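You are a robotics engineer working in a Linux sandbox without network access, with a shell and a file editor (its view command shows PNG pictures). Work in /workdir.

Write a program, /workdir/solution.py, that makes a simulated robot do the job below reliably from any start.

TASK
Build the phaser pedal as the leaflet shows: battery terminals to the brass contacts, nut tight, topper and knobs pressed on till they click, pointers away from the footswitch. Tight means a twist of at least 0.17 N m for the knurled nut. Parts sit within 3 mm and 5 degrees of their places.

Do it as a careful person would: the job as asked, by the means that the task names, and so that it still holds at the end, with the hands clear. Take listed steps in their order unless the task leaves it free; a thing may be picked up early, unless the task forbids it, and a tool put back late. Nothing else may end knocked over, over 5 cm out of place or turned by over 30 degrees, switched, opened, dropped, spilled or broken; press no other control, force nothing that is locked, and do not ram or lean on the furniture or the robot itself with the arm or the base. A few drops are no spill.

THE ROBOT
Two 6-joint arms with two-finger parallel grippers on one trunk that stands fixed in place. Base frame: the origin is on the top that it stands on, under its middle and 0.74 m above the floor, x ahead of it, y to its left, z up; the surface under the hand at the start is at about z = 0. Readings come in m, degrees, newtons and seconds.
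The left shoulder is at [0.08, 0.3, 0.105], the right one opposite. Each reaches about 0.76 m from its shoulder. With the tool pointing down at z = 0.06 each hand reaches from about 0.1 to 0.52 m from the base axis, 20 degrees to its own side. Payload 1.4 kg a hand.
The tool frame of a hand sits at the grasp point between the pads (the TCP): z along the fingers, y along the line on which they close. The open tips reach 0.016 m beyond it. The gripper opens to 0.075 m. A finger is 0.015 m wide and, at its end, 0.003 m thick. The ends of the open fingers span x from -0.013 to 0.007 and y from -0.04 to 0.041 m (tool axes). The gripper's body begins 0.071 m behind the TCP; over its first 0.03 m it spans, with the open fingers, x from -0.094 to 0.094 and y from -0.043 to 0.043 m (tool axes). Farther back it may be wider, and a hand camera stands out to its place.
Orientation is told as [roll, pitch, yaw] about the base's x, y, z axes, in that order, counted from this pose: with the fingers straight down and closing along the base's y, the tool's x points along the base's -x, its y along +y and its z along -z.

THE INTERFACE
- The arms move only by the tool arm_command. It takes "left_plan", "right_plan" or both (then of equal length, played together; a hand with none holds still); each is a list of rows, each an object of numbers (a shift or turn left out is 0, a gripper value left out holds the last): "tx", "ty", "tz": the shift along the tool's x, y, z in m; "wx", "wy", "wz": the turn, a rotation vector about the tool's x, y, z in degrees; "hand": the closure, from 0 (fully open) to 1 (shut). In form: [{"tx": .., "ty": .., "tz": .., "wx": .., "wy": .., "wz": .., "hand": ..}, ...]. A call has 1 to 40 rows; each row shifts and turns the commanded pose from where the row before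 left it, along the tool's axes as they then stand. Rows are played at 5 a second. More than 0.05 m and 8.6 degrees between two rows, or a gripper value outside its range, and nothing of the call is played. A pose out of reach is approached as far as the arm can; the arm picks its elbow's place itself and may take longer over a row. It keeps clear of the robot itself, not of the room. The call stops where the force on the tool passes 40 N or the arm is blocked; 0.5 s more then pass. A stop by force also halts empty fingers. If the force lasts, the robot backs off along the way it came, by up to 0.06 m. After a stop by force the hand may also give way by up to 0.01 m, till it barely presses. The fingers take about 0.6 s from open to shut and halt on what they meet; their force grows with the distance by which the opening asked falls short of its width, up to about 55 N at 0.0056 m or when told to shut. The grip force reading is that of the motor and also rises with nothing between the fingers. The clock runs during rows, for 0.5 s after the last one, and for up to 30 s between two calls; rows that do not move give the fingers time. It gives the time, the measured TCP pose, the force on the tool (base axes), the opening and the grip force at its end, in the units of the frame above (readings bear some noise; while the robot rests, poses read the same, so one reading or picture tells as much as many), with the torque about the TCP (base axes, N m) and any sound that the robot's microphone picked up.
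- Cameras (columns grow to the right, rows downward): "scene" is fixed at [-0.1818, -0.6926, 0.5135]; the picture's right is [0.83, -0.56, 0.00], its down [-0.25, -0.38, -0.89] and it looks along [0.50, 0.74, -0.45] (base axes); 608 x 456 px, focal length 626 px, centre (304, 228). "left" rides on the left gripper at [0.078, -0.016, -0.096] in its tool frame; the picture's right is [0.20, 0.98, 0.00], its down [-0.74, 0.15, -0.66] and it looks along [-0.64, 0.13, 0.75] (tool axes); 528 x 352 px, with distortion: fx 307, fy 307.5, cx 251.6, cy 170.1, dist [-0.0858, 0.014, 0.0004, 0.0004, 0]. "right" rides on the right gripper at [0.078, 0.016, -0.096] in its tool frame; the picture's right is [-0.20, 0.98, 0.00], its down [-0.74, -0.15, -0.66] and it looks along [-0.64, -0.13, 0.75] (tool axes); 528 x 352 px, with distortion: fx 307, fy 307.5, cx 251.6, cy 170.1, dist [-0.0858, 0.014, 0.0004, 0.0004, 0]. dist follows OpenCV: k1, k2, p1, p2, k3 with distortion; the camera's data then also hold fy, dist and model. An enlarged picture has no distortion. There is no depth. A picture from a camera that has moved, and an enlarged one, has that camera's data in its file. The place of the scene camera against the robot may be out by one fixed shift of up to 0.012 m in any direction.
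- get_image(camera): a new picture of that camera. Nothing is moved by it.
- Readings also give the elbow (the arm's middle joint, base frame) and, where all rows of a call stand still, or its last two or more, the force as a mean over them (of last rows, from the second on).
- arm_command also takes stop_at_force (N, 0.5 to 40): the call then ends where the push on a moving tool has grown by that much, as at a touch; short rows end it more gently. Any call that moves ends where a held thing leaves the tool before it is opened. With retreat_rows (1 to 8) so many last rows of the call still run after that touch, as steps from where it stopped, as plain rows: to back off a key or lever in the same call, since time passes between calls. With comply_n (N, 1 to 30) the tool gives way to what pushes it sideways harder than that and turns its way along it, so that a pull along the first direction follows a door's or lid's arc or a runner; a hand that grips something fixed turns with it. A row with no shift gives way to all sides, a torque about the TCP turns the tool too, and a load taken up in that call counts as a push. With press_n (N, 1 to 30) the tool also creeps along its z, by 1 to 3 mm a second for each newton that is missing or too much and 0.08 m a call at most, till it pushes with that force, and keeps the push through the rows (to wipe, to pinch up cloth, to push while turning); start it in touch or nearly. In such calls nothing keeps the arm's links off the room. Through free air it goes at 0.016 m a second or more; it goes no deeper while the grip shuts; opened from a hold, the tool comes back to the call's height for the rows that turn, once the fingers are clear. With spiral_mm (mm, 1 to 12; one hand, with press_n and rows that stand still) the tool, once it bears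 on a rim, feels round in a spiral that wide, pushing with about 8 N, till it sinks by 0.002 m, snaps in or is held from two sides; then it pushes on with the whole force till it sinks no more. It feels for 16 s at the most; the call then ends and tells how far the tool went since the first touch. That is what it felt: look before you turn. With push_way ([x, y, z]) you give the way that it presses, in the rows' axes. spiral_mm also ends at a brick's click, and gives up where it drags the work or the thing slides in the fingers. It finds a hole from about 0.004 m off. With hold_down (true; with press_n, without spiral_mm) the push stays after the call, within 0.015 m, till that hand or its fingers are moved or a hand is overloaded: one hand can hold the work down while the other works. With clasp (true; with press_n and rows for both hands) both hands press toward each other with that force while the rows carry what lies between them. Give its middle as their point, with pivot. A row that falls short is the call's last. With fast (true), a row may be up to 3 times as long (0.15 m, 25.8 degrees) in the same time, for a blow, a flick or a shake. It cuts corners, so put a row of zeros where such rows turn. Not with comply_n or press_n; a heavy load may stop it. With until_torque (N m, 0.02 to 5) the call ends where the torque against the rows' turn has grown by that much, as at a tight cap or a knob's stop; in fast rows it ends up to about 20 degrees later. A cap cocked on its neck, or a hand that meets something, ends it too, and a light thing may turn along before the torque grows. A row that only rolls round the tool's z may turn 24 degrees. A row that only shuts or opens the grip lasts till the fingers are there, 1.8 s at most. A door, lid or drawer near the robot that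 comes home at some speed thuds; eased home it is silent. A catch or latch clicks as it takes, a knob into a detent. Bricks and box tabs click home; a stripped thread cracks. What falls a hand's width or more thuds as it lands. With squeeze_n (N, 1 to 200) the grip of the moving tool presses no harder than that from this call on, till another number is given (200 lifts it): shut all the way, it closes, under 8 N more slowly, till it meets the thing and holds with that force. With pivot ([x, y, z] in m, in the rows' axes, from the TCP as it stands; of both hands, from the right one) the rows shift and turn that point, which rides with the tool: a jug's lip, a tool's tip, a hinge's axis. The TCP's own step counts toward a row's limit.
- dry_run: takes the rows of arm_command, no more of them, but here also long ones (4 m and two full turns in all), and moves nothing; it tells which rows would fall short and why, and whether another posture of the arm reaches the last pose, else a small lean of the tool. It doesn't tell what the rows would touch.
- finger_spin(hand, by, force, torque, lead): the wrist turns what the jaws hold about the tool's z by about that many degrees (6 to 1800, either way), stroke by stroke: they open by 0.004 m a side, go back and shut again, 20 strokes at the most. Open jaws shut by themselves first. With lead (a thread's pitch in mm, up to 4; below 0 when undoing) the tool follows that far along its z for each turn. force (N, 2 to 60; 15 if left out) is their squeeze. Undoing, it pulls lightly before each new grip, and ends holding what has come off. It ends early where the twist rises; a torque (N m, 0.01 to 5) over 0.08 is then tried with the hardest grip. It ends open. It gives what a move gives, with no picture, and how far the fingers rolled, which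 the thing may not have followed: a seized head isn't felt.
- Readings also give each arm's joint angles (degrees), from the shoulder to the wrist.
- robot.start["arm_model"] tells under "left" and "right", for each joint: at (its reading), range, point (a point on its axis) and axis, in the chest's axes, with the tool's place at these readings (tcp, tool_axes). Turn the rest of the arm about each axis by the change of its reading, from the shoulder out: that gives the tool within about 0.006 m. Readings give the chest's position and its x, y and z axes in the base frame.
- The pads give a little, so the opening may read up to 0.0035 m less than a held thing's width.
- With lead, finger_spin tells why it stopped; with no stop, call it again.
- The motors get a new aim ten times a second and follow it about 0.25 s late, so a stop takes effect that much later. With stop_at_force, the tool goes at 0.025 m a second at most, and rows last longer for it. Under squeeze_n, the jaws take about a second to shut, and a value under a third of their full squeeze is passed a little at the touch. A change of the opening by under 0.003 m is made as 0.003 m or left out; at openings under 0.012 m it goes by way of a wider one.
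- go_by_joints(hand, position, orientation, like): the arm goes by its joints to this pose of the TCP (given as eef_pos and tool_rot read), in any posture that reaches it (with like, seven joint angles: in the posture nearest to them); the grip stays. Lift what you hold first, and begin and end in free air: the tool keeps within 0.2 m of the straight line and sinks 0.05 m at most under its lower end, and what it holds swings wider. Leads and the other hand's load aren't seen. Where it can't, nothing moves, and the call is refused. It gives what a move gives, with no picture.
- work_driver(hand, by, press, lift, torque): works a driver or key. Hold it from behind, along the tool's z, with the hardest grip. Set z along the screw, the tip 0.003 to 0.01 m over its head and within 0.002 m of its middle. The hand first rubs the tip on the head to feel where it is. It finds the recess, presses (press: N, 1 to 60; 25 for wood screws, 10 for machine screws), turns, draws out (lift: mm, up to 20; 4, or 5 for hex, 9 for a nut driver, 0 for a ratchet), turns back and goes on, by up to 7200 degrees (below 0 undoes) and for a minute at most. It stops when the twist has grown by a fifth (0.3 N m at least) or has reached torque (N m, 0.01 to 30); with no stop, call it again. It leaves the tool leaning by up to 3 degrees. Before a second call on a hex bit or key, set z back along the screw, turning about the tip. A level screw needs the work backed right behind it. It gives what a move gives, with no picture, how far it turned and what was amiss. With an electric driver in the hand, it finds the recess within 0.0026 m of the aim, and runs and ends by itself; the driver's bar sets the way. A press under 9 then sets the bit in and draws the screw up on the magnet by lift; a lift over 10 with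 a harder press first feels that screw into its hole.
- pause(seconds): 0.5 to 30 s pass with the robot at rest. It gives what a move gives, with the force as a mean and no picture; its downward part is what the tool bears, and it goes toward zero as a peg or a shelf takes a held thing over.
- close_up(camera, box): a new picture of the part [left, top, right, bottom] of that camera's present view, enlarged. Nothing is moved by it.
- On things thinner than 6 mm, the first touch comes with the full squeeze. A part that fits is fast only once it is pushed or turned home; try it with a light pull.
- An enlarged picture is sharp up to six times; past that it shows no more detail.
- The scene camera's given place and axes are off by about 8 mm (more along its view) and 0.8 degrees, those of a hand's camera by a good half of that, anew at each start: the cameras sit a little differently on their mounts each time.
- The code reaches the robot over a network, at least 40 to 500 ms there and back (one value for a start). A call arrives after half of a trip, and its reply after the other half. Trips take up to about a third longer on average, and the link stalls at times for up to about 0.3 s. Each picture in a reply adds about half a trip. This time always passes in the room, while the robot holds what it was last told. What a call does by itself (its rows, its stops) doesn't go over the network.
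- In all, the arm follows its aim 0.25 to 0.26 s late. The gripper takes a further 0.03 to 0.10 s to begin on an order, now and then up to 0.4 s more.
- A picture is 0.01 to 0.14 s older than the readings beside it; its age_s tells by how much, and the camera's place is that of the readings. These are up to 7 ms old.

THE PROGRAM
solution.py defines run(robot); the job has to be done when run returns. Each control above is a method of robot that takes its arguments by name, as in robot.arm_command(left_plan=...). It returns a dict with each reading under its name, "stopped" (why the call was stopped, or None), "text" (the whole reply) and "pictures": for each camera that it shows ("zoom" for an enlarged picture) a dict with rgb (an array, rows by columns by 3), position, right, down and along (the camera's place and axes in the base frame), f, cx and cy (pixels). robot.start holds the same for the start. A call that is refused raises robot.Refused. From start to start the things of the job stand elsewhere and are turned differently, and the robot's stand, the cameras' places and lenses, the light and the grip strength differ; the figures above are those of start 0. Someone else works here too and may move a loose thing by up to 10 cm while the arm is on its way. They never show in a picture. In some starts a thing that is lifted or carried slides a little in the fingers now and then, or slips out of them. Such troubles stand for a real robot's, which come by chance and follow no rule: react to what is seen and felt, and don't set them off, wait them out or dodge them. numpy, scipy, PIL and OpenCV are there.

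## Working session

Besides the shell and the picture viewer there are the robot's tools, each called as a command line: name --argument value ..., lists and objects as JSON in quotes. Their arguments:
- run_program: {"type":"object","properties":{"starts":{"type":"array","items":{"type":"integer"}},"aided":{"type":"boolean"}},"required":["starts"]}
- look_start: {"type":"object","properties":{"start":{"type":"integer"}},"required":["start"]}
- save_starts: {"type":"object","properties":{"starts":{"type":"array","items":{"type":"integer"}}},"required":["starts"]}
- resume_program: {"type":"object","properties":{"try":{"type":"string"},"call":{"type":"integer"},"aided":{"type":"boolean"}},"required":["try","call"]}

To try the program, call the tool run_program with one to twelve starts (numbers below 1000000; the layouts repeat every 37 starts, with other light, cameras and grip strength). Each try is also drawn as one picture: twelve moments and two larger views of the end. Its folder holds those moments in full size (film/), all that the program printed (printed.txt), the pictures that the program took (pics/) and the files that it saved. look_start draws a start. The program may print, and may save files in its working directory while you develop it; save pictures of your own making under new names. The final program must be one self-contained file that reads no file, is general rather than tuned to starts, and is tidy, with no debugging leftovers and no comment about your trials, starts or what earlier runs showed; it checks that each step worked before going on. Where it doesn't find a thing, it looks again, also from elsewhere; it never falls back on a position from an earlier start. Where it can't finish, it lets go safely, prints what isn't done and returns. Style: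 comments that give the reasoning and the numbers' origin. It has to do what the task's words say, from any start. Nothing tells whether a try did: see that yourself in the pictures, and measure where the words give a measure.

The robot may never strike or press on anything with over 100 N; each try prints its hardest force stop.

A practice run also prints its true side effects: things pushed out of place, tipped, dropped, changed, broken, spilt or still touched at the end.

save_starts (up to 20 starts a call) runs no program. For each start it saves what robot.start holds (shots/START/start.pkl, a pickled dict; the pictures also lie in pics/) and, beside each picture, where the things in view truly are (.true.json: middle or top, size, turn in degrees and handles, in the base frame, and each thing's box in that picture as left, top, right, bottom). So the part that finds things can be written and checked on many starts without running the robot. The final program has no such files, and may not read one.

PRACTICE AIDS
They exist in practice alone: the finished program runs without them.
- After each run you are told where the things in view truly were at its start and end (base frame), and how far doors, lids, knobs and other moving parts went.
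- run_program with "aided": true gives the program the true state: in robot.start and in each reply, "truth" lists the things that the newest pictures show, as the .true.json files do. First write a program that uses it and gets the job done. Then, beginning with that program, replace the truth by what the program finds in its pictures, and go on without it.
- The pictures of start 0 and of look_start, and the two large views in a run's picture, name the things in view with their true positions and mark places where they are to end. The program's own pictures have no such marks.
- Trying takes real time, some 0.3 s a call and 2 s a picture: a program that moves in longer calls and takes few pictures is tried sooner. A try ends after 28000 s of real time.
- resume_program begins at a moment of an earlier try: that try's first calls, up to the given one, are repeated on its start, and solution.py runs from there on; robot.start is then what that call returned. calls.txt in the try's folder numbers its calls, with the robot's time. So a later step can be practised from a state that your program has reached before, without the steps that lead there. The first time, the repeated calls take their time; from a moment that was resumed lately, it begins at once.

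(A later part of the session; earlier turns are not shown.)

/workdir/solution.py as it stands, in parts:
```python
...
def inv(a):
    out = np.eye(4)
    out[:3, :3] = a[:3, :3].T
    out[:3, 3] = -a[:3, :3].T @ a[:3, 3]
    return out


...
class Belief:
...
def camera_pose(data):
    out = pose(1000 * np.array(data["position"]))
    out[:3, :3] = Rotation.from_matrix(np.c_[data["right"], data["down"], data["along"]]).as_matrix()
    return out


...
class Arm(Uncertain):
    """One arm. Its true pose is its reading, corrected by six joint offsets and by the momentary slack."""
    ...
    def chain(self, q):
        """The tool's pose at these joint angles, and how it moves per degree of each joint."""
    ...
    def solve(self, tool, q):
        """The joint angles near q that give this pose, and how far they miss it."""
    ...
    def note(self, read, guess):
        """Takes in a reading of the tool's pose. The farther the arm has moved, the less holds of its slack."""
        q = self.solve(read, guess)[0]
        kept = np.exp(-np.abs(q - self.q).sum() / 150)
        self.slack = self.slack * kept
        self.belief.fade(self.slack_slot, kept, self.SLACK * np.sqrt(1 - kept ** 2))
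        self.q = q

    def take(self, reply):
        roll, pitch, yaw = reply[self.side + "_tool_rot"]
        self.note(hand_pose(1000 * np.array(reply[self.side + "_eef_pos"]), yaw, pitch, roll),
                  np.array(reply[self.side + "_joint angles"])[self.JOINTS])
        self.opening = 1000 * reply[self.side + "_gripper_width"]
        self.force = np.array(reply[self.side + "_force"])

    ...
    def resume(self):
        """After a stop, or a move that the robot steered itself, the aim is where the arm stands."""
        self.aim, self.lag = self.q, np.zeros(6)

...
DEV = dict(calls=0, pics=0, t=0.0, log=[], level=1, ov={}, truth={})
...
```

run_program --starts '[8,1]' --aided true

```text
start 8: the program ran to its end; ended at 81 s after 51 calls; force stops 0; side effects: none; picture: runs/014_start8/film.png
truly, at the start (base frame, m): pedal base middle [0.301, -0.043, 0.034], turned -93.0 degrees; pedal jack middle [0.248, 0.27, 0.016], turned -88.0 degrees; pedal jack middle [0.303, 0.272, 0.016], turned -88.0 degrees; block battery middle [0.367, 0.233, 0.015], turned -88.0 degrees; phaser circuit board middle [0.27, 0.2, 0.032], turned -88.0 degrees; pedal shell middle [0.288, -0.15, 0.027], turned -89.0 degrees; knurled nut middle [0.229, -0.209, 0.011], turned 1.0 degrees; footswitch topper middle [0.259, -0.252, 0.013], turned 1.0 degrees; pointer knob middle [0.289, -0.208, 0.015], turned -89.0 degrees; pointer knob middle [0.319, -0.251, 0.015], turned -89.0 degrees; pointer knob middle [0.349, -0.207, 0.015], turned -89.0 degrees; teal band t-shirt middle [0.513, -0.271, 0.032], its own corners (two of the hem, then the upper outer ends) [[0.434, -0.275, 0.001], [0.506, -0.267, 0.001], [0.562, -0.369, 0.001], [0.458, -0.194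, 0.001]], the middle of its top edge [0.597, -0.293, 0.005], 21% lying open; pedal electronics board middle [0.309, 0.231, 0.008], turned -88.0 degrees; pedal hardware board middle [0.289, -0.19, 0.005], turned -89.0 degrees; pedal leaflet middle [0.596, 0.305, 0.133], turned -89.0 degrees
truly, at the end (base frame, m): pedal base middle [0.301, -0.043, 0.034], turned -93.0 degrees; pedal jack middle [0.327, -0.062, 0.017], turned -93.0 degrees; pedal jack middle [0.303, 0.272, 0.016], turned -88.0 degrees; block battery middle [0.367, 0.233, 0.015], turned -88.0 degrees; phaser circuit board middle [0.27, 0.2, 0.032], turned -88.0 degrees; pedal shell middle [0.288, -0.15, 0.027], turned -89.0 degrees; knurled nut middle [0.229, -0.209, 0.011], turned 1.0 degrees; footswitch topper middle [0.259, -0.252, 0.013], turned 1.0 degrees; pointer knob middle [0.289, -0.208, 0.015], turned -89.0 degrees; pointer knob middle [0.319, -0.251, 0.015], turned -89.0 degrees; pointer knob middle [0.349, -0.207, 0.015], turned -89.0 degrees; pedal hardware board middle [0.289, -0.19, 0.005], turned -89.0 degrees; teal band t-shirt middle [0.513, -0.271, 0.032], its own corners (two of the hem, then the upper outer ends) [[0.434, -0.275, 0.001], [0.506, -0.267, 0.001], [0.562, -0.369, 0.001], [0.458, -0.194, 0.001]], the middle of its top edge [0.597, -0.293, 0.005], 21% lying open; pedal electronics board middle [0.309, 0.231, 0.008], turned -88.0 degrees; pedal leaflet middle [0.596, 0.305, 0.133], turned -89.0 degrees
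ck at call 41
 43  71.0    see base l28 0.52/0.74 s7 len 862 d[0.48 0.19 0.24 0.1  0.09 0.03]
 43  71.0    see right jack l28 0.41/0.78 s1 len 47 d[ 0.01 -0.01 -0.07 -0.02 -0.04  0.02]
 44  71.0    see base r29 0.57/0.77 s3 len 766 d[ 0.19  0.17 -0.2  -0.08 -0.   -0.  ]
 44  71.0    see right jack r29 0.49/0.76 s3 len 87 d[ 0.03  0.19  0.04  0.05 -0.04 -0.05]
 44  71.0   watch right jack: miss [-0.19 -0.05  0.69  0.06 -0.05  0.09] doubt [0.06 0.07 0.08 0.14 0.34 0.17]
 45  74.7       arm_command {'press_n': np.int64(5), 'push_way': array([ 0.09, -0.02,  1.  ])} F[ 1.7 -3.   4.8] M[0.02 0.05 0.  ] w15.4 None | left joints allow a turn about the tool's z of: [80.0, -160.0]
 46  74.7    see base l30 0.55/0.74 s2 len 897 d[-0.5   0.18 -0.05  0.07  0.09 -0.02]
 46  74.7    see right jack l30 0.41/0.80 s1 len 51 d[ 0.07  0.43  0.17  0.18 -0.55  0.39]
 47  74.7    see base r31 0.52/0.77 s7 len 767 d[ 0.57 -0.01 -0.16 -0.06 -0.    0.03]
 47  74.7    see right jack r31 0.51/0.77 s0 len 86 d[ 0.03  0.04  0.05  0.04 -0.01  0.01]
 47  74.7   watch right jack: miss [-0.08  0.07  0.5  -0.04 -0.93  0.47] doubt [0.13 0.14 0.1  0.32 0.66 0.32]
 50  79.1    see base l32 0.49/0.76 s1 len 868 d[ 0.28 -0.03  0.35  0.04  0.06 -0.  ]
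 50  79.1    see right jack l32 0.28/0.43 s9 len 108 d[ 0.58  1.13  0.98  0.88 -2.34  1.92] FAILED
 51  79.1    see base r33 0.58/0.78 s2 len 993 d[ 0.1   0.03 -0.09 -0.05 -0.01  0.05]
 51  79.1    see right jack r33 0.43/0.80 s15 len 154 d[ 1.23 -0.14  3.14 -0.52  0.26  0.4 ]
 51  79.1   watch right jack: miss [ 1.73  1.91 -1.6  -0.18 -0.42  0.89] doubt [0.37 0.34 0.36 0.37 0.44 0.36]
Traceback (most recent call last):
  File "solution.py", line 1416, in run
    main(robot)
    ~~~~^^^^^^^
  File "solution.py", line 1431, in main
    job.fit(part)
    ~~~~~~~^^^^^^
  File "solution.py", line 1318, in fit
    self.seat(thing)
    ~~~~~~~~~^^^^^^^
  File "solution.py", line 1332, in seat
    raise Trouble(f"the {thing.name} is not in its seat")
<run_path>.Trouble: the right jack is not in its seat

 51  79.1 TRUTH base [301. -43.  34.] z0 y-93 t0 | jack [327. -62.  17.] z7 y-93 t0 | jack [303. 272.  16.] z6 y-88 t0 | battery [367. 233.  15.] z6 y-88 t0 | board [270. 200.  32.] z15 y-88 t0 | shell [ 288. -150.   27.] z6 y-89 t0 | nut [ 229. -209.   11.] z6 y1 t0 | topper [ 259. -252.   13.] z6 y1 t0 | knob [ 289. -208.   15.] z6 y-89 t0 | knob [ 319. -251.   15.] z6 y-89 t0 | knob [ 349. -207.   15.] z6 y-89 t0
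real 99.07586097717285 cpu 18.306005955

start 1: the program ran to its end; ended at 225 s after 211 calls; force stops 0; side effects: none; picture: runs/014_start1/film.png
truly, at the start (base frame, m): pedal base middle [0.302, -0.036, 0.034], turned -93.0 degrees; pedal jack middle [0.233, 0.246, 0.016], turned -68.0 degrees; pedal jack middle [0.284, 0.267, 0.016], turned -68.0 degrees; block battery middle [0.358, 0.253, 0.015], turned -68.0 degrees; phaser circuit board middle [0.278, 0.188, 0.032], turned -68.0 degrees; pedal shell middle [0.291, -0.143, 0.027], turned -90.0 degrees; knurled nut middle [0.231, -0.2, 0.011], turned 0.0 degrees; footswitch topper middle [0.261, -0.244, 0.013], turned 0.0 degrees; pointer knob middle [0.321, -0.245, 0.015], turned -90.0 degrees; teal band t-shirt middle [0.513, -0.271, 0.032], its own corners (two of the hem, then the upper outer ends) [[0.434, -0.275, 0.001], [0.506, -0.267, 0.001], [0.562, -0.369, 0.001], [0.458, -0.194, 0.001]], the middle of its top edge [0.597, -0.293, 0.005], 21% lying open; pedal electronics board middle [0.304, 0.231, 0.008], turned -68.0 degrees; pedal leaflet middle [0.595, 0.293, 0.133], turned -91.0 degrees; pedal hardware board middle [0.291, -0.183, 0.005], turned -90.0 degrees; lantern pane middle [0.363, 0.447, -0.217], turned -90.0 degrees; lantern pane middle [0.311, 0.447, -0.217], turned -90.0 degrees; lantern glass board middle [0.285, 0.355, -0.24], turned -90.0 degrees
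truly, at the end (base frame, m): pedal base middle [0.302, -0.036, 0.034], turned -93.0 degrees; pedal jack middle [0.331, -0.019, 0.017], turned 87.0 degrees; block battery middle [0.283, -0.035, 0.016], turned -93.0 degrees; phaser circuit board middle [0.334, -0.037, 0.044], turned -93.0 degrees; pedal shell middle [0.303, -0.036, 0.028], turned -92.0 degrees; knurled nut middle [0.231, -0.2, 0.011], turned 0.0 degrees; footswitch topper middle [0.261, -0.244, 0.013], turned 0.0 degrees; pointer knob middle [0.291, -0.201, 0.015], turned -90.0 degrees; pointer knob middle [0.321, -0.245, 0.015], turned -90.0 degrees; pointer knob middle [0.351, -0.201, 0.015], turned -90.0 degrees; pedal hardware board middle [0.291, -0.183, 0.005], turned -90.0 degrees; pedal electronics board middle [0.304, 0.231, 0.008], turned -68.0 degrees; teal band t-shirt middle [0.513, -0.271, 0.032], its own corners (two of the hem, then the upper outer ends) [[0.434, -0.275, 0.001], [0.506, -0.267, 0.001], [0.562, -0.369, 0.001], [0.458, -0.194, 0.001]], the middle of its top edge [0.597, -0.293, 0.005], 21% lying open; pedal leaflet middle [0.595, 0.293, 0.133], turned -91.0 degrees
oard r124 0.13/0.65 s2 len 91 d[ 0.08  0.28  0.44 -0.03  0.02 -0.12]
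203 218.2    see shell r124 0.58/0.82 s1 len 326 d[ 0.   -0.02 -0.02 -0.01  0.03 -0.01]
204 218.2    see base l125 0.30/0.85 s3 len 202 d[ 0.17 -0.24 -0.18 -0.01 -0.03 -0.02]
204 218.2    see shell l125 0.48/0.80 s3 len 300 d[-0.16 -0.05  0.18 -0.04  0.05  0.15]
204 218.2   watch shell: miss [ 0.06  0.34  1.46  0.64 -0.29  0.05] doubt [0.13 0.15 0.14 0.11 0.11 0.11]
205 221.1       arm_command {'press_n': np.int64(5), 'push_way': array([-0.  , -0.02,  1.  ])} F[2.  1.7 4.9] M[-0.25  0.05 -0.02] w58.0 None | right joints allow a turn about the tool's z of: [70.0, -170.0]
206 221.1    see circuit board r126 0.19/0.66 s5 len 132 d[-0.73  0.28  0.17  0.01 -0.06 -0.79]
206 221.1    see shell r126 0.58/0.84 s1 len 312 d[-0.21  0.12  0.15  0.28  0.47  0.02]
207 221.1    see base l127 0.30/0.85 s7 len 201 d[ 0.14 -0.55 -0.02 -0.01 -0.    0.48]
207 221.1    see shell l127 0.48/0.81 s10 len 303 d[ 0.21  0.01  0.29 -0.17 -0.13  0.04]
207 221.1   watch shell: miss [0.5  0.19 0.44 0.81 0.06 0.43] doubt [0.16 0.16 0.15 0.14 0.12 0.16]
210 224.6    see circuit board r128 0.11/0.64 s0 len 90 d[-0.15  0.17 -0.17  0.01 -0.04 -0.02]
210 224.6    see shell r128 0.61/0.85 s1 len 368 d[ 0.18 -0.47 -0.71 -0.59  0.51  0.1 ]
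211 224.6    see base l129 0.30/0.86 s3 len 201 d[ 0.07 -0.17 -0.03  0.   -0.01  0.04]
211 224.6    see circuit board l129 0.20/0.72 s13 len 91 d[ 0.21  0.18  0.01 -0.03  0.07  0.06]
211 224.6    see shell l129 0.46/0.79 s10 len 422 d[ 0.51  0.01 -0.43 -0.36 -0.44 -0.21]
211 224.6   watch shell: miss [ 0.6  -0.19  0.17 -0.16  0.26  0.15] doubt [0.15 0.18 0.16 0.13 0.13 0.14]
211 224.6 TRUTH base [302. -36.  34.] z0 y-93 t0 | jack [329. -55.  17.] z7 y-93 t0 | jack [331. -19.  17.] z7 y87 t0 | battery [283. -35.  16.] z7 y-93 t0 | board [334. -37.  44.] z27 y-93 t0 | shell [303. -36.  28.] z7 y-92 t0 | nut [ 231. -200.   11.] z6 y0 t0 | topper [ 261. -244.   13.] z6 y0 t0 | knob [ 321. -245.   15.] z6 y-90 t0 | knob [ 351. -201.   15.] z6 y-90 t0
211 224.6 CHECKPOINT nut at call 211
211 224.6 TRUTH base [302. -36.  34.] z0 y-93 t0 | jack [329. -55.  17.] z7 y-93 t0 | jack [331. -19.  17.] z7 y87 t0 | battery [283. -35.  16.] z7 y-93 t0 | board [334. -37.  44.] z27 y-93 t0 | shell [303. -36.  28.] z7 y-92 t0 | nut [ 231. -200.   11.] z6 y0 t0 | topper [ 261. -244.   13.] z6 y0 t0 | knob [ 321. -245.   15.] z6 y-90 t0 | knob [ 351. -201.   15.] z6 y-90 t0
real 375.7406814098358 cpu 32.241935002
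```

```bash
cd /workdir && grep -v "    see .*[0-9]\]$" runs/014_start1/printed.txt | grep -v TRUTH | cut -c1-200; grep -v "    see .*[0-9]\]$" runs/014_start8/printed.txt | cut -c1-200 | head -40
```

```text
  2   3.0    fingers left 0.79 s4 [-3.44 -2.52  8.83  0.48  0.05 -0.2 ]
  3   3.0    found circuit board l2 0.48/0.78 at [279.48 187.33  13.6 ] 21.8
  4   3.0    found battery l3 0.57/0.82 at [355.82 251.66   4.69] 21.9
  5   3.0    found right jack l4 0.54/0.81 at [230.85 249.67   4.97] 22.3
  6   3.0    found left jack l5 0.56/0.80 at [282.03 270.04   4.64] 22.4
  8  13.2    fingers left 0.76 s3 [-3.22 -1.92  8.62  0.67  0.03 -0.03]
  9  13.2    found base l7 0.50/0.74 at [304.22 -38.01   0.01] -3.2
 11  19.4    fingers left 0.78 s3 [-3.42 -2.15  8.61  0.64  0.11 -0.13]
 13  22.8    fingers right 0.73 s2 [ 0.75  2.13  3.97  0.03 -0.35 -0.12]
 14  22.8    found shell r10 0.38/0.67 at [ 290.95 -144.94    6.41] -0.2
 15  22.8    found nut r11 0.53/0.80 at [ 234.14 -202.83    4.08] -0.2
 16  22.8    found topper r12 0.62/0.84 at [ 262.94 -246.73    5.7 ] 0.2
 17  22.8    found black knob r13 0.51/0.77 at [ 353.61 -203.27    4.72] -0.2
 18  22.8    found cream knob r14 0.49/0.76 at [ 292.92 -202.97    5.7 ] -0.0
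 19  22.8    found red knob r15 0.54/0.79 at [ 323.28 -247.09    5.09] 0.0
 21  30.8    fingers right 0.77 s3 [ 1.17  1.83  4.11  0.02 -0.56 -0.26]
 21  30.8    see battery r16 0.27/0.43 s4 len 95 d[-0.12  1.41  2.75  0.11 -0.05 -0.05] FAILED
 21  30.8    see shell r16 0.53/0.83 s78 len 577 d[ 2.61 -0.13 -1.51  0.08  0.61  0.17] FAILED
 21  30.8    see black knob r16 0.41/0.79 s1 len 157 d[ 0.15 -0.25 -0.09 -0.05 -0.07  0.1 ]
 21  30.8 CHECKPOINT right jack at call 21
 22  33.1   grip [  0.   0. -90.]
 24  36.6   pick right jack: miss [ -0.1    0.77 -75.75  -0.31   0.7   -0.81] doubt [0.35 0.44 0.73 0.25 0.24 0.29]
 26  39.0   pick right jack: miss [ -2.04   0.59 -18.63  -0.12   0.56  -0.04] doubt [0.25 0.34 0.58 0.23 0.22 0.27]
 28  40.6   pick right jack: miss [-0.27 -0.35  1.   -0.32 -0.16 -0.02] doubt [0.23 0.31 0.5  0.22 0.21 0.26]
 30  42.2   pick right jack: miss [-0.32 -0.37  0.41  0.03 -0.08 -0.13] doubt [0.22 0.29 0.46 0.21 0.2  0.25]
 31  44.2       arm_command {'squeeze_n': np.float64(25.0)} F[ 1.   0.5 -0.7] M[-0.02 -0.02  0.  ] w15.4 None | left joints allow a turn about the tool's z of: [70.0, -180.0]
 31  44.2   gripped right jack: opening 15.4
 32  44.2   held right jack: [ 0.01  0.25 -0.76 -0.4   0.13 -0.08]
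 34  48.8    see base l22 0.55/0.78 s4 len 1151 d[ 1.5   1.18 -1.27  0.45 -0.35  0.3 ]
 35  48.8   watch right jack: miss [-1.85 -5.34 87.1  -7.96 -5.61 -0.71] doubt [0.17 0.17 0.18 0.22 0.35 0.27]
 38  51.8   watch right jack: miss [-1.88 -2.76 17.55 -0.05  0.07 -0.13] doubt [0.08 0.08 0.09 0.18 0.3  0.2 ]
 41  53.9   watch right jack: miss [-1.66  1.08  7.66  0.43  0.49  0.23] doubt [0.06 0.07 0.08 0.15 0.26 0.16]
 44  56.0   watch right jack: miss [-0.92  0.44  7.12 -0.05  0.09  0.19] doubt [0.06 0.06 0.07 0.14 0.23 0.14]
 46  58.0    see right jack l30 0.51/0.78 s4 len 82 d[ 0.01 -0.03 -0.1  -0.11  0.01  0.  ]
 47  58.0   watch right jack: miss [ 2.21 -1.05  9.18 -0.34 -0.31 -0.19] doubt [0.06 0.06 0.07 0.13 0.21 0.13]
 50  60.1    see right jack r33 0.44/0.70 s1 len 109 d[0.01 0.07 0.12 0.06 0.02 0.  ]
 50  60.1   watch right jack: miss [ 0.78  0.49  5.36 -0.05 -0.02 -0.01] doubt [0.05 0.06 0.07 0.12 0.2  0.12]
 52  62.1    see base l34 0.32/0.77 s66 len 969 d[-0.94 -0.7   0.13  0.03  0.01 -0.17] FAILED
 53  62.1    see right jack r35 0.37/0.75 s20 len 106 d[ 0.36  0.25  0.56  0.07 -0.   -0.  ]
 53  62.1   watch right jack: miss [ 0.68 -1.12  7.07 -0.21 -0.11  0.08] doubt [0.11 0.1  0.11 0.12 0.19 0.12]
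 53  62.1 CHECKPOINT over right jack at call 53
 55  64.4    see right jack l36 0.45/0.76 s3 len 59 d[ 0.01 -0.01 -0.06 -0.06 -0.    0.  ]
 56  64.4   watch right jack: miss [-0.25  0.13  0.76 -0.22 -0.13  0.05] doubt [0.05 0.06 0.08 0.12 0.18 0.12]
 57  67.3       arm_command {'press_n': np.int64(5), 'push_way': array([0., 0., 1.])} F[ 1.6 -2.4  3.2] M[ 0.01  0.08 -0.02] w15.4 None | left joints allow a turn about the tool's z of: [80.0, -160.0]
 58  67.3    see base l38 0.57/0.75 s3 len 929 d[ 0.44 -0.04 -0.4   0.05  0.   -0.1 ]
 59  67.3    see base r39 0.50/0.74 s7 len 792 d[-0.38  0.18 -0.12 -0.05 -0.02  0.1 ]
 59  67.3    see right jack r39 0.43/0.73 s1 len 78 d[-0.01  0.1   0.21  0.02  0.12 -0.  ]
 59  67.3   watch right jack: miss [-0.24  0.34  0.41 -0.81 -0.61  0.42] doubt [0.14 0.14 0.1  0.34 0.58 0.3 ]
 62  71.1    see base l40 0.50/0.77 s5 len 842 d[ 0.81 -0.2   0.4   0.08 -0.03 -0.  ]
 63  71.1   watch right jack: miss [-0.21  0.2   0.31 -0.72 -0.56  0.39] doubt [0.1  0.11 0.09 0.28 0.32 0.23]
 63  71.1 CHECKPOINT left jack at call 63
 63  71.1   grip [ 0.  0. 90.]
 65  80.2   pick left jack: miss [  1.34   3.17 -78.48  -0.35   0.61  -0.77] doubt [0.32 0.38 0.79 0.23 0.22 0.29]
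 67  82.6   pick left jack: miss [  0.58  -1.79 -17.95  -0.07   0.1   -0.66] doubt [0.26 0.32 0.6  0.21 0.2  0.27]
 69  84.2    see left jack l44 0.48/0.78 s7 len 182 d[-0.58 -0.66 -0.2   0.06 -0.   -0.2 ]
 69  84.2   pick left jack: miss [ 1.82 -1.08  2.45  0.15 -0.55 -0.19] doubt [0.23 0.3  0.5  0.2  0.19 0.26]
 71  85.8   pick left jack: miss [ 1.49  0.37  0.9   0.08 -0.2   0.22] doubt [0.21 0.28 0.46 0.19 0.18 0.25]
 73  87.4   pick left jack: miss [ 1.2   0.61  0.57 -0.03 -0.12  0.17] doubt [0.21 0.27 0.44 0.18 0.17 0.24]
 74  89.3       arm_command {'squeeze_n': np.float64(25.0)} F[ 1.2  0.3 -0.4] M[-0.04 -0.03 -0.02] w15.4 None | left joints allow a turn about the tool's z of: [240.0, 0.0]
 74  89.3   gripped left jack: opening 15.4
 75  89.3   held left jack: [-0.09  0.41  0.41  0.05  0.39 -0.97]
 78  98.4   watch left jack: miss [ 1.88  6.06 84.47 -4.38 -3.14 -0.83] doubt [0.14 0.16 0.12 0.28 0.35 0.3 ]
 81 101.2   watch left jack: miss [ 0.62 -1.04 16.57  0.13  0.1  -0.45] doubt [0.07 0.08 0.09 0.23 0.28 0.21]
 84 103.2    see base r53 0.51/0.72 s2 len 797 d[ 0.01  0.03 -0.03 -0.03  0.03 -0.  ]
 84 103.2   watch left jack: miss [ 0.04 -0.75 10.17  0.    0.07 -0.13] doubt [0.06 0.08 0.09 0.2  0.24 0.18]
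 87 105.2    see base r55 0.52/0.72 s2 len 802 d[-0.02  0.03 -0.   -0.01  0.03 -0.  ]
 87 105.2   watch left jack: miss [-1.32  0.62  5.45  0.29  0.33  0.12] doubt [0.06 0.07 0.08 0.18 0.22 0.16]
 90 107.3   watch left jack: miss [-0.92  0.01  4.91  0.17  0.22  0.07] doubt [0.06 0.07 0.08 0.17 0.2  0.14]
 92 109.3    see left jack l58 0.52/0.73 s1 len 121 d[ 0.01 -0.06 -0.09 -0.   -0.02  0.  ]
 93 109.3   watch left jack: miss [-0.53 -0.36  4.06 -0.14 -0.06  0.14] doubt [0.06 0.11 0.14 0.16 0.19 0.14]
 96 111.3    see base r61 0.52/0.72 s1 len 792 d[ 0.    0.01  0.   -0.02  0.01  0.  ]
 96 111.3   watch left jack: miss [ 0.92 -0.93  7.3  -0.11 -0.28  0.02] doubt [0.05 0.07 0.08 0.15 0.18 0.13]
 96 111.3 CHECKPOINT over left jack at call 96
 99 113.6   watch left jack: miss [-0.24 -0.49  0.42 -0.27 -0.14 -0.01] doubt [0.06 0.12 0.16 0.15 0.18 0.13]
100 116.4       arm_command {'press_n': np.int64(5), 'push_way': array([0.01, 0.  , 1.  ])} F[0.5 0.5 4.8] M[-0.06  0.01 -0.01] w15.4 None | left joints allow a turn about the tool's z of: [80.0, -160
101 116.4    see base l64 0.49/0.77 s7 len 708 d[-0.28 -0.17 -0.57 -0.07  0.06  0.  ]
102 116.4   watch left jack: miss [-0.   -1.05 -0.5  -0.58 -0.74  0.35] doubt [0.19 0.32 0.43 0.46 0.65 0.49]
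106 120.5   watch left jack: miss [-0.36 -0.02  0.29  0.25 -0.31 -0.28] doubt [0.1  0.11 0.09 0.28 0.31 0.23]
106 120.5 CHECKPOINT battery at call 106
106 120.5   grip [0. 0. 0.]
108 126.6   pick battery: miss [ -1.77   2.9  -74.49  -0.69   0.19   0.3 ] doubt [0.34 0.3  0.65 0.2  0.2  0.25]
110 129.0   pick battery: miss [ -1.46  -0.82 -13.74  -0.61  -0.11  -0.49] doubt [0.28 0.22 0.49 0.19 0.19 0.25]
112 130.6   pick battery: miss [ 0.65 -0.45  1.27  0.12 -0.42 -0.12] doubt [0.26 0.2  0.43 0.18 0.17 0.24]
114 132.2   pick battery: miss [-0.26 -0.39  1.87  0.05 -0.14 -0.01] doubt [0.24 0.19 0.4  0.17 0.16 0.24]
116 133.8   pick battery: miss [-0.23 -0.32  1.04  0.   -0.15 -0.06] doubt [0.23 0.19 0.38 0.16 0.15 0.23]
117 135.6       arm_command {'squeeze_n': np.float64(25.0)} F[ 1.8  0.  -0.1] M[ 0.03  0.01 -0.03] w43.4 None | left joints allow a turn about the tool's z of: [150.0, -90.0]
117 135.6   gripped battery: opening 43.4
118 135.6   held battery: [ 0.73  0.26  0.53 -0.14  0.23  0.6 ]
120 140.2    see base l74 0.46/0.76 s7 len 825 d[-1.91 -1.98  0.72 -0.46  0.09  0.  ]
121 140.2   watch battery: miss [ 0.31  1.86 84.14 -2.25 -1.58 -0.02] doubt [0.15 0.17 0.14 0.2  0.16 0.19]
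124 143.0   watch battery: miss [ 0.28  0.92 17.28 -0.12 -0.37 -0.12] doubt [0.1  0.09 0.12 0.17 0.14 0.14]
127 145.0   watch battery: miss [-1.36  0.16 11.47 -0.03  0.15 -0.13] doubt [0.09 0.07 0.1  0.14 0.12 0.11]
130 147.1   watch battery: miss [-1.15  0.02  5.09  0.15  0.37 -0.05] doubt [0.08 0.07 0.1  0.13 0.11 0.1 ]
133 149.1   watch battery: miss [-0.46 -0.53  6.1   0.03  0.29 -0.01] doubt [0.07 0.06 0.09 0.12 0.1  0.09]
136 151.1   watch battery: miss [-0.31  0.35  5.46  0.23  0.06  0.19] doubt [0.08 0.06 0.09 0.11 0.09 0.09]
136 151.1 CHECKPOINT over battery at call 136
138 153.2    see base l86 0.46/0.74 s9 len 663 d[-0.24 -0.14 -0.29 -0.01  0.01 -0.  ]
139 153.2   watch battery: miss [-0.41  0.61  2.37  0.22  0.06  0.17] doubt [0.08 0.06 0.09 0.1  0.09 0.08]
140 156.1       arm_command {'press_n': np.int64(5), 'push_way': array([-0.01, -0.01,  1.  ])} F[ 2.2 -2.2  5. ] M[ 0.05 -0.05  0.03] w43.4 None | left joints allow a turn about the tool's z of: [170.
141 156.1    see base l88 0.49/0.75 s2 len 666 d[-0.04 -0.22 -0.21 -0.04 -0.03 -0.  ]
142 156.1   watch battery: miss [-0.4   0.31  0.65 -0.03 -0.05  0.3 ] doubt [0.13 0.11 0.15 0.29 0.27 0.22]
146 159.8   watch battery: miss [-0.47  0.39  0.11 -0.66 -0.68  0.23] doubt [0.11 0.07 0.13 0.17 0.26 0.15]
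146 159.8 CHECKPOINT circuit board at call 146
146 159.8   grip [0. 0. 0.]
148 163.9   pick circuit board: miss [ -0.31  -0.1  -78.     0.05  -0.22   0.15] doubt [0.28 0.26 0.52 0.16 0.16 0.23]
150 165.7   pick circuit board: miss [ -1.99   0.49 -46.51   0.14   0.15   0.16] doubt [0.24 0.22 0.44 0.15 0.15 0.23]
152 167.9   pick circuit board: miss [-1.35  0.26  0.54 -0.01 -0.31  0.  ] doubt [0.21 0.2  0.38 0.14 0.15 0.23]
154 169.6   pick circuit board: miss [ 1.33 -0.94  2.92 -0.21 -0.49  0.03] doubt [0.21 0.19 0.36 0.13 0.13 0.22]
156 171.2   pick circuit board: miss [-0.   -0.56 -0.01  0.09  0.23 -0.15] doubt [0.21 0.19 0.35 0.13 0.13 0.22]
157 173.2       arm_command {'squeeze_n': np.float64(25.0)} F[-1.6  0.6  0.1] M[ 0.   -0.05 -0.03] w45.4 None | left joints allow a turn about the tool's z of: [170.0, -80.0]
157 173.2   gripped circuit board: opening 45.4
158 173.2   held circuit board: [ 1.2  -0.01  0.32 -0.15  0.39 -0.38]
161 177.1   watch circuit board: miss [-2.67  1.87 67.28 -3.94 -3.58  0.08] doubt [0.48 0.47 0.28 0.14 0.13 0.15]
164 179.7   watch circuit board: miss [ 2.48  0.25 21.06 -0.17 -0.74 -0.01] doubt [0.1  0.09 0.1  0.09 0.1  0.09]
166 181.8    see base l102 0.22/0.78 s5 len 203 d[-0.37  0.36 -0.1  -0.02  0.02 -0.  ]
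167 181.8    see circuit board r103 0.45/0.71 s26 len 587 d[ 0.31 -0.16  0.09 -0.02  0.08  0.  ]
167 181.8   watch circuit board: miss [0.21 0.43 9.4  0.37 0.23 0.  ] doubt [0.08 0.08 0.09 0.08 0.08 0.08]
167 181.8 CHECKPOINT over circuit board at call 167
169 184.3    see circuit board l104 0.51/0.76 s2 len 771 d[-0.06 -0.01  0.08  0.   -0.05 -0.  ]
170 184.3    see base r105 0.27/0.66 s2 len 266 d[-0.03 -0.01 -0.02 -0.    0.   -0.  ]
170 184.3    see circuit board r105 0.35/0.71 s137 len 584 d[-0.36  0.57 -0.84 -0.18 -0.22  0.08] FAILED
170 184.3   watch circuit board: miss [ 1.44 -0.13  0.53  0.12 -0.05 -0.09] doubt [0.09 0.08 0.2  0.1  0.1  0.09]
171 187.2       arm_command {'press_n': np.int64(5), 'push_way': array([-0.,  0.,  1.])} F[ 3.6 -3.   3.6] M[ 0.08  0.   -0.01] w45.4 None | left joints allow a turn about the tool's z of: [160.0, -70
172 187.2    see base l106 0.24/0.73 s0 len 202 d[-0.16 -0.2   0.02  0.02 -0.01 -0.  ]
173 187.2    see circuit board r107 0.36/0.71 s96 len 582 d[-0.58  0.56 -0.55 -0.1  -0.07  0.09] FAILED
173 187.2   watch circuit board: miss [ 1.56 -0.11  0.37 -0.09 -0.03 -0.21] doubt [0.16 0.1  0.3  0.17 0.18 0.16]
177 191.0   watch circuit board: miss [ 0.38  0.19  0.11  0.14 -0.03 -0.03] doubt [0.11 0.08 0.1  0.11 0.1  0.11]
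177 191.0 CHECKPOINT shell at call 177
178 194.7   grip [0. 0. 0.]
180 197.2   pick shell: miss [  2.35  -0.93 -69.01   0.14   0.    -0.12] doubt [0.59 0.39 0.56 0.28 0.26 0.29]
182 199.2   pick shell: miss [ -1.94  -0.82 -35.17  -0.14   0.51   0.27] doubt [0.48 0.29 0.5  0.25 0.25 0.28]
184 201.2   pick shell: miss [ 0.83  0.77 -0.07 -0.2   0.17  0.15] doubt [0.39 0.2  0.47 0.23 0.24 0.28]
185 203.2       arm_command {'squeeze_n': np.float64(25.0)} F[-0.6  0.2  0.6] M[ 0.05 -0.02  0.  ] w58.0 None | right joints allow a turn about the tool's z of: [90.0, -150.0]
185 203.2   gripped shell: opening 58.0
186 203.2   held shell: [-0.61 -0.25 -2.02  0.19  0.05  0.17]
189 206.3   watch shell: miss [ 1.32  0.87 75.51 -0.72  0.67  0.03] doubt [0.41 0.48 0.32 0.17 0.15 0.18]
192 208.7   watch shell: miss [-2.21 -1.92 30.14 -1.02  1.06 -0.13] doubt [0.32 0.4  0.33 0.14 0.14 0.15]
195 210.8   watch shell: miss [-0.36  0.17 28.3  -0.08  0.11 -0.08] doubt [0.29 0.36 0.3  0.13 0.12 0.13]
198 212.8   watch shell: miss [ 0.12  0.75 26.95 -0.06 -0.08  0.04] doubt [0.26 0.32 0.28 0.11 0.11 0.12]
201 214.8   watch shell: miss [-0.33  0.01 24.9  -0.1  -0.01 -0.09] doubt [0.24 0.3  0.26 0.11 0.1  0.11]
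201 214.8 CHECKPOINT over shell at call 201
204 218.2   watch shell: miss [ 0.06  0.34  1.46  0.64 -0.29  0.05] doubt [0.13 0.15 0.14 0.11 0.11 0.11]
205 221.1       arm_command {'press_n': np.int64(5), 'push_way': array([-0.  , -0.02,  1.  ])} F[2.  1.7 4.9] M[-0.25  0.05 -0.02] w58.0 None | right joints allow a turn about the tool's z of: [70.0, 
207 221.1   watch shell: miss [0.5  0.19 0.44 0.81 0.06 0.43] doubt [0.16 0.16 0.15 0.14 0.12 0.16]
210 224.6    see shell r128 0.61/0.85 s1 len 368 d[ 0.18 -0.47 -0.71 -0.59  0.51  0.1 ]
211 224.6   watch shell: miss [ 0.6  -0.19  0.17 -0.16  0.26  0.15] doubt [0.15 0.18 0.16 0.13 0.13 0.14]
211 224.6 CHECKPOINT nut at call 211
real 375.7406814098358 cpu 32.241935002
  2   3.2    fingers left 0.77 s3 [-5.53 -1.14  4.93  0.3  -0.17 -0.41]
  3   3.2    found battery l2 0.59/0.80 at [366.4  238.61   4.72] 1.8
  4   3.2    found right jack l3 0.52/0.74 at [249.49 278.89   4.99] 2.7
  5   3.2    found left jack l4 0.46/0.69 at [304.75 280.99   4.37] 3.3
  7  13.7    fingers left 0.78 s4 [-5.25 -0.58  4.8   0.45 -0.23 -0.25]
  8  13.7    found base l6 0.50/0.74 at [310.65 -42.84   0.02] -3.1
 10  20.5    fingers left 0.76 s3 [-5.35 -0.8   4.71  0.43 -0.19 -0.35]
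 11  20.5    found circuit board l8 0.48/0.76 at [277.82 202.57  13.88] 2.8
 13  27.3    fingers right 0.81 s1 [ 3.59 -1.88  1.45 -0.08  0.24  0.22]
 14  27.3    found nut r10 0.58/0.81 at [ 236.35 -209.89    3.69] 1.4
 15  27.3    found topper r11 0.64/0.86 at [ 266.04 -253.23    5.1 ] 0.6
 16  27.3    found black knob r12 0.55/0.81 at [ 355.95 -208.01    4.51] 0.6
 17  27.3    found cream knob r13 0.54/0.78 at [ 295.48 -209.      5.05] 0.8
 18  27.3    found red knob r14 0.56/0.82 at [ 325.85 -252.4     5.24] 0.6
 20  35.9    fingers right 0.78 s2 [ 3.66 -2.24  1.44 -0.16  0.22  0.13]
 21  35.9    found shell r16 0.51/0.85 at [ 294.   -150.13    4.3 ] 0.7
 21  35.9 CHECKPOINT right jack at call 21
 22  41.5   grip [  0.  -5. -90.]
 24  45.9   pick right jack: miss [  1.81   0.46 -73.14  -0.31   0.47  -0.87] doubt [0.28 0.46 0.76 0.23 0.22 0.29]
 26  48.6   pick right jack: miss [  1.59  -1.45 -17.35  -0.07   0.13  -0.04] doubt [0.18 0.41 0.56 0.22 0.2  0.28]
 28  50.8   pick right jack: miss [ 1.73 -1.08  1.64  0.06 -0.42 -0.13] doubt [0.15 0.38 0.48 0.21 0.19 0.27]
 30  52.9    see right jack l20 0.52/0.81 s5 len 140 d[-0.13 -0.63 -0.42 -0.03  0.03 -0.1 ]
 30  52.9   pick right jack: miss [-0.28 -0.4   0.67  0.04 -0.16 -0.22] doubt [0.15 0.35 0.45 0.19 0.18 0.26]
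 31  55.4       arm_command {'squeeze_n': np.float64(25.0)} F[-3.9  1.8 -0.4] M[-0.05 -0.04  0.01] w15.4 None | left joints allow a turn about the tool's z of: [40.0, -210.0]
 31  55.4   gripped right jack: opening 15.4
 32  55.4    see right jack l21 0.26/0.78 s25 len 66 d[ 2.89  0.99 -0.77 -0.26  0.35 -0.2 ]
 32  55.4   held right jack: [-0.81  0.12 -0.09  0.44 -0.2   0.26]
 35  61.2    see base r23 0.49/0.81 s7 len 1201 d[ 0.25 -2.03 -1.55 -0.53  0.31 -0.3 ]
 35  61.2    see right jack r23 0.46/0.76 s8 len 125 d[ 0.03  0.93  0.73  0.32  0.65 -0.4 ]
 35  61.2   watch right jack: miss [ 4.01 -2.47 81.78 -4.6  -2.67 -0.54] doubt [0.17 0.17 0.17 0.22 0.54 0.36]
 37  64.8    see base l24 0.56/0.75 s7 len 1052 d[ 0.04 -0.07  0.18  0.21  0.32 -0.1 ]
 38  64.8    see base r25 0.59/0.79 s9 len 877 d[ 0.24  0.28 -0.17 -0.11  0.05 -0.1 ]
 38  64.8   watch right jack: miss [-0.24  0.28 14.92  0.09  0.03  0.03] doubt [0.08 0.08 0.09 0.18 0.44 0.24]
 40  67.8    see base l26 0.54/0.74 s8 len 951 d[0.08 0.17 0.58 0.17 0.08 0.  ]
 41  67.8   watch right jack: miss [-0.21 -0.18  8.45  0.17  0.06  0.01] doubt [0.06 0.07 0.08 0.15 0.37 0.19]
 41  67.8 CHECKPOINT over right jack at call 41
 44  71.0    see base r29 0.57/0.77 s3 len 766 d[ 0.19  0.17 -0.2  -0.08 -0.   -0.  ]
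 44  71.0   watch right jack: miss [-0.19 -0.05  0.69  0.06 -0.05  0.09] doubt [0.06 0.07 0.08 0.14 0.34 0.17]
 45  74.7       arm_command {'press_n': np.int64(5), 'push_way': array([ 0.09, -0.02,  1.  ])} F[ 1.7 -3.   4.8] M[0.02 0.05 0.  ] w15.4 None | left joints allow a turn about the tool's z of: [80.0, -
 47  74.7   watch right jack: miss [-0.08  0.07  0.5  -0.04 -0.93  0.47] doubt [0.13 0.14 0.1  0.32 0.66 0.32]
```

View /workdir/runs/014_start1/film.png

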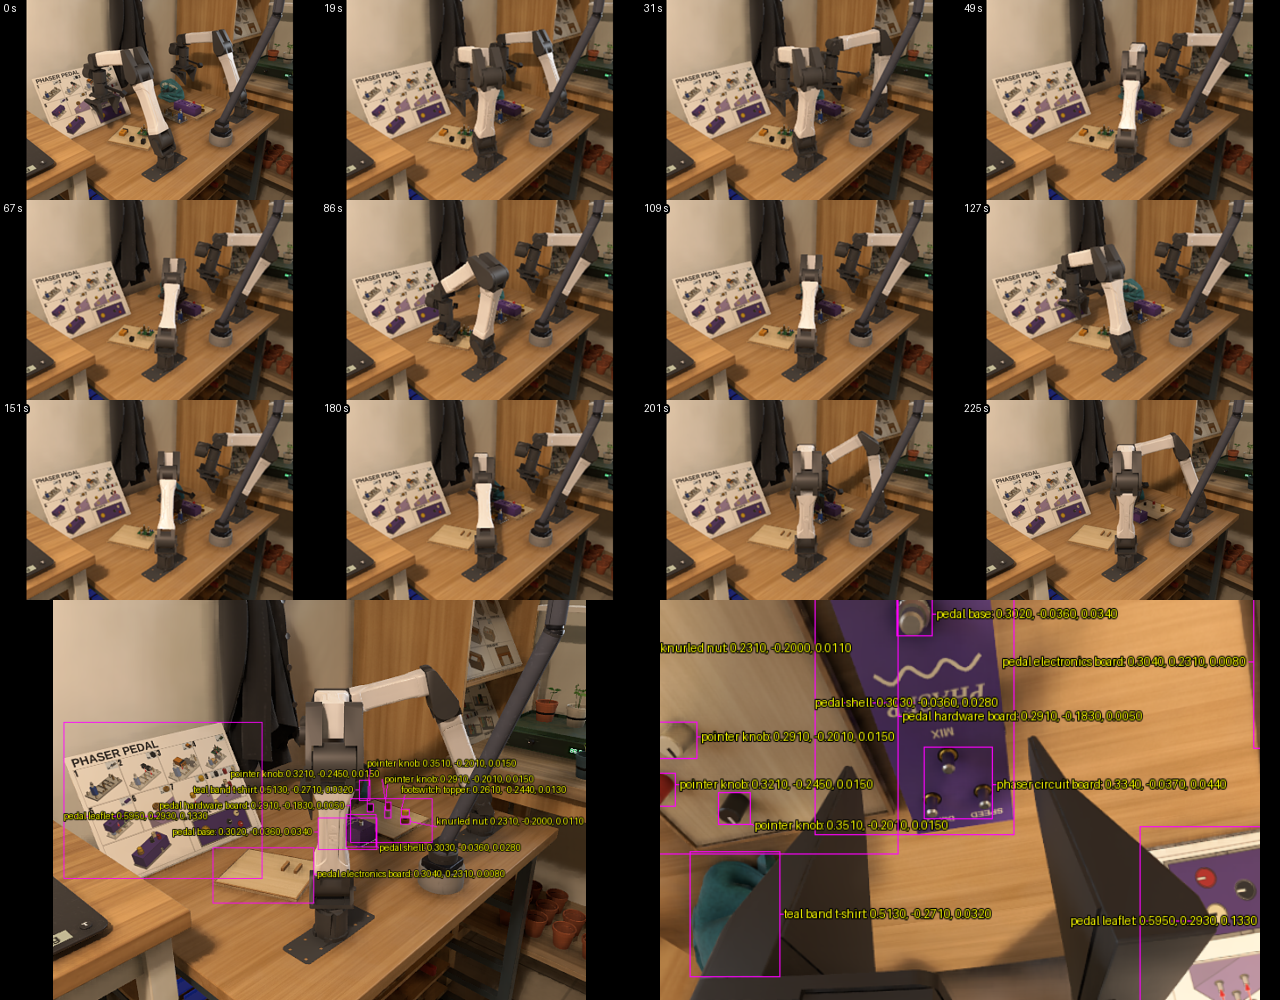

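```bash
cd /workdir && cat > tmp/lib.py <<'E'
import sys,types,pickle,glob,os
import numpy as np,cv2
sys.path.insert(0,'/workdir')
def load(path='/workdir/solution.py'):
    mod=types.ModuleType('sol');sys.modules['sol']=mod
    exec(compile(open(path).read(),path,'exec'),mod.__dict__);mod.DEV['offline']=True
    return mod
def runlog(d):
    d=glob.glob('/workdir/runs/'+d+'*')[0] if not os.path.isdir(d) else d
    st,log=pickle.load(open(d+'/log.pkl','rb'));return d,st,log
def zooms(d): return sorted(glob.glob(d+'/pics/*zoom.png'),key=lambda f:int(os.path.basename(f).split('_')[0]))
E
cat > tmp/moves.py <<'E'
from lib import *
S=load()
def moves(run):
    d,st,log=runlog(run)
    class Rb: start=st
    b=S.Belief();A={h:S.Arm(Rb,b,h) for h in('left','right')};out=[];n=0
    for e in log:
        if e[0]!='call':continue
        n+=1;_,name,k,r=e
        if name=='close_up':
            a=A[k['camera']];was=a.q;a.note(S.camera_pose(r['zoom'])@S.inv(a.told_mount),a.q)
            if out and out[-1]['side']==a.side: out[-1].setdefault('after',a.q)
            continue
        h=k.get('hand') or ('left' if 'left_plan' in k else 'right');a=A[h];q0,aim0=a.q,a.aim;path=[]
        T=a.chain(a.aim)[0]
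        for row in k.get(h+'_plan',[]):
            D=np.eye(4);D[:3,3]=[1000*row[x] for x in('tx','ty','tz')];D[:3,:3]=S.Rotation.from_rotvec([row[x] for x in('wx','wy','wz')],degrees=True).as_matrix();T=T@D
            a.aim=a.solve(T,a.aim)[0];path.append(a.aim)
        a.take(r)
        special='press_n' in k or name!='arm_command' or r['stopped']
        out.append(dict(n=n,side=h,q0=q0,q1=a.q,aim0=aim0,aim1=a.aim,path=path,special=special,J=a.chain(a.q)[1],F=a.force))
        if special:a.resume()
    return out
if __name__=='__main__':
  for m in moves(sys.argv[1]):
    if int(sys.argv[2])<=m['n']<=int(sys.argv[3]):
        print(m['n'],m['side'][0],len(m['path']),'S' if m['special'] else ' ','da',m['aim1']-m['aim0'],'dq',m['q1']-m['q0'],'e',m['aim1']-m['q1'],'creep',np.abs(m.get('after',m['q1'])-m['q1']).max().round(2))
E
cd tmp && python3 moves.py 014_start1 22 96
```

```text
22 r 6   da [-17.86 -29.47  20.19  -0.46  -1.85 -11.99] dq [-17.66 -28.89  19.67  -0.39  -1.8  -12.02] e [-0.09 -0.45  0.52 -0.26 -0.22 -0.1 ] creep 0.0
23 l 14   da [  1.43  -4.86  13.93  -6.48  -1.14 -71.06] dq [  1.27  -5.2   13.7   -6.15  -0.98 -70.65] e [-0.04  0.08  0.14 -0.44 -0.25 -0.27] creep 0.3
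25 l 7   da [ -0.67   3.01  11.05 -13.49  -0.58  -1.31] dq [ -0.15   2.72  10.92 -13.6   -0.48  -1.  ] e [-0.26  0.35  0.28 -0.34 -0.32 -0.33] creep 0.3
27 l 3   da [-0.17  1.56  3.26 -4.57 -0.34 -0.21] dq [-0.    1.79  3.38 -4.55 -0.27  0.02] e [-0.16 -0.02  0.22 -0.3  -0.42 -0.26] creep 0.21
29 l 3   da [-0.06 -0.69  0.06  0.29 -0.23 -0.07] dq [ 0.1  -0.46  0.09  0.09 -0.41  0.17] e [-0.18 -0.3   0.26 -0.15 -0.3  -0.3 ] creep 0.41
31 l 1   da [0. 0. 0. 0. 0. 0.] dq [ 0.27 -0.09  0.04  0.01 -0.36  0.35] e [-0.04 -0.35  0.28 -0.12 -0.02 -0.26] creep 0.25
33 l 18   da [ 31.34  51.38 -86.76  26.56   0.2    5.85] dq [ 31.5   50.54 -86.12  26.31  -0.19   5.83] e [ 0.04  0.43 -0.37  0.18  0.26 -0.02] creep 0.21
36 l 8   da [-0.43 11.83 -4.28  2.17  0.3   0.52] dq [-0.02 11.8  -4.34  2.24  0.39  0.69] e [-0.22  0.46 -0.36  0.14  0.12  0.02] creep 0.25
39 l 3   da [-0.34 -1.13  3.1  -2.41  0.14 -0.21] dq [-0.17 -0.19  2.57 -1.85 -0.17  0.18] e [-0.19 -0.53  0.24 -0.48  0.34 -0.11] creep 0.14
42 l 3   da [-0.01 -0.46  0.8  -0.98  0.13 -0.24] dq [ 0.16 -0.61  1.17 -1.15  0.01  0.15] e [-0.21 -0.38 -0.2  -0.35  0.33 -0.36] creep 0.22
45 l 3   da [ 0.01  0.62 -0.46  0.16  0.11 -0.18] dq [ 0.09  0.28 -1.04  0.19  0.12 -0.26] e [-0.11  0.08  0.17 -0.25  0.28 -0.06] creep 0.19
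48 l 3   da [ 0.3  -0.22  0.76 -0.4  -0.16  0.52] dq [ 0.29 -0.23  1.3  -0.75 -0.15  0.43] e [ 0.05  0.09 -0.42  0.06  0.18  0.22] creep 0.18
51 l 3   da [ 0.31  0.07 -0.39  0.36  0.02  0.24] dq [ 0.29 -0.   -0.28 -0.03 -0.11  0.4 ] e [ 0.25  0.12 -0.44  0.33  0.24  0.24] creep 0.21
54 l 4   da [ 0.02 -0.67  2.46 -1.99  0.03 -0.07] dq [ 0.25 -0.44  2.04 -1.62 -0.03  0.2 ] e [ 0.15 -0.21  0.18 -0.24  0.21  0.15] creep 0.19
57 l 7 S da [0. 0. 0. 0. 0. 0.] dq [ 0.12 -1.03  1.89 -1.61 -0.08  0.18] e [ 0.16  0.85 -1.83  1.42  0.25  0.16] creep 0.19
60 l 1   da [0. 0. 0. 0. 0. 0.] dq [ 0.15 -0.13  0.1   0.02 -0.03  0.18] e [ 0.    0.05  0.02 -0.14 -0.06  0.  ] creep 0.0
61 l 4   da [ 0.36 -6.68 -6.08  6.48  0.54  0.3 ] dq [ 0.58 -5.62 -5.12  5.1   0.54  0.34] e [-0.22 -1.01 -0.95  1.25 -0.06 -0.04] creep 0.18
64 l 38   da [-59.38 -59.24  74.01  -8.79  -0.3  146.85] dq [-58.45 -60.16  73.98  -8.26   0.31 147.71] e [-0.99 -0.14 -0.89  0.65 -0.76 -0.72] creep 0.29
66 l 7   da [ -1.18   3.67  11.59 -14.18  -0.33  -1.95] dq [ -1.89   2.99  11.76 -14.06  -0.29  -2.06] e [-0.57  0.33 -0.92  0.77 -0.79 -0.87] creep 0.33
68 l 3   da [ 0.4   1.9   3.34 -4.64 -0.06 -0.37] dq [-0.26  1.95  3.45 -4.54 -0.16 -0.89] e [-0.23  0.06 -0.85  0.87 -0.72 -0.61] creep 0.43
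70 l 3   da [ 0.4  -0.79 -0.32  0.41  0.35  0.21] dq [ 0.04 -0.58  0.05  0.31  0.03 -0.45] e [-0.31 -0.35 -1.03  1.18 -0.41 -0.37] creep 0.35
72 l 3   da [-0.03  0.06 -0.24  0.04  0.07  0.21] dq [-0.14 -0.3   0.09  0.29  0.11 -0.05] e [-0.54 -0.24 -1.22  1.18 -0.47 -0.46] creep 0.32
74 l 1   da [0. 0. 0. 0. 0. 0.] dq [-0.3  -0.29 -0.12  0.46  0.03 -0.12] e [-0.55 -0.19 -0.99  0.99 -0.5  -0.57] creep 0.32
76 l 40   da [  56.49   47.85  -80.34   26.83   -0.77 -149.84] dq [  55.7    47.08  -78.98   26.46   -0.97 -150.27] e [-0.08  0.39 -2.14  1.54 -0.37 -0.4 ] creep 0.22
79 l 7   da [ 0.84  7.22  4.19 -5.92  0.43  1.65] dq [ 1.03  7.72  2.94 -5.12  0.26  1.4 ] e [-0.08 -0.16 -0.88  0.72 -0.21  0.07] creep 0.23
82 l 3   da [-0.07 -0.47  2.06 -1.75 -0.01  0.4 ] dq [ 0.09 -0.07  1.56 -1.51 -0.13  0.55] e [-0.07 -0.64 -0.29  0.39 -0.14  0.15] creep 0.2
85 l 3   da [-0.03 -0.19  0.94 -0.8   0.06  0.2 ] dq [ 0.1  -0.03  1.08 -0.82 -0.13  0.46] e [-0.07 -0.82 -0.41  0.36 -0.06  0.09] creep 0.21
88 l 3   da [-0.04 -0.24  0.24 -0.34  0.07 -0.16] dq [ 0.23 -0.14  0.27 -0.44 -0.03  0.2 ] e [-0.2  -0.97 -0.42  0.38 -0.08 -0.06] creep 0.22
91 l 3   da [-0.05 -0.23  0.03 -0.09  0.06 -0.12] dq [ 0.08 -0.38  0.77 -0.86 -0.07  0.19] e [-0.12 -0.91 -1.05  1.02  0.02 -0.16] creep 0.19
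94 l 3   da [-0.05  0.47 -0.77  0.78  0.03 -0.2 ] dq [ 0.05  0.1  -1.    0.75 -0.01 -0.01] e [-0.07 -0.63 -0.68  0.9  -0.02 -0.15] creep 0.21
```

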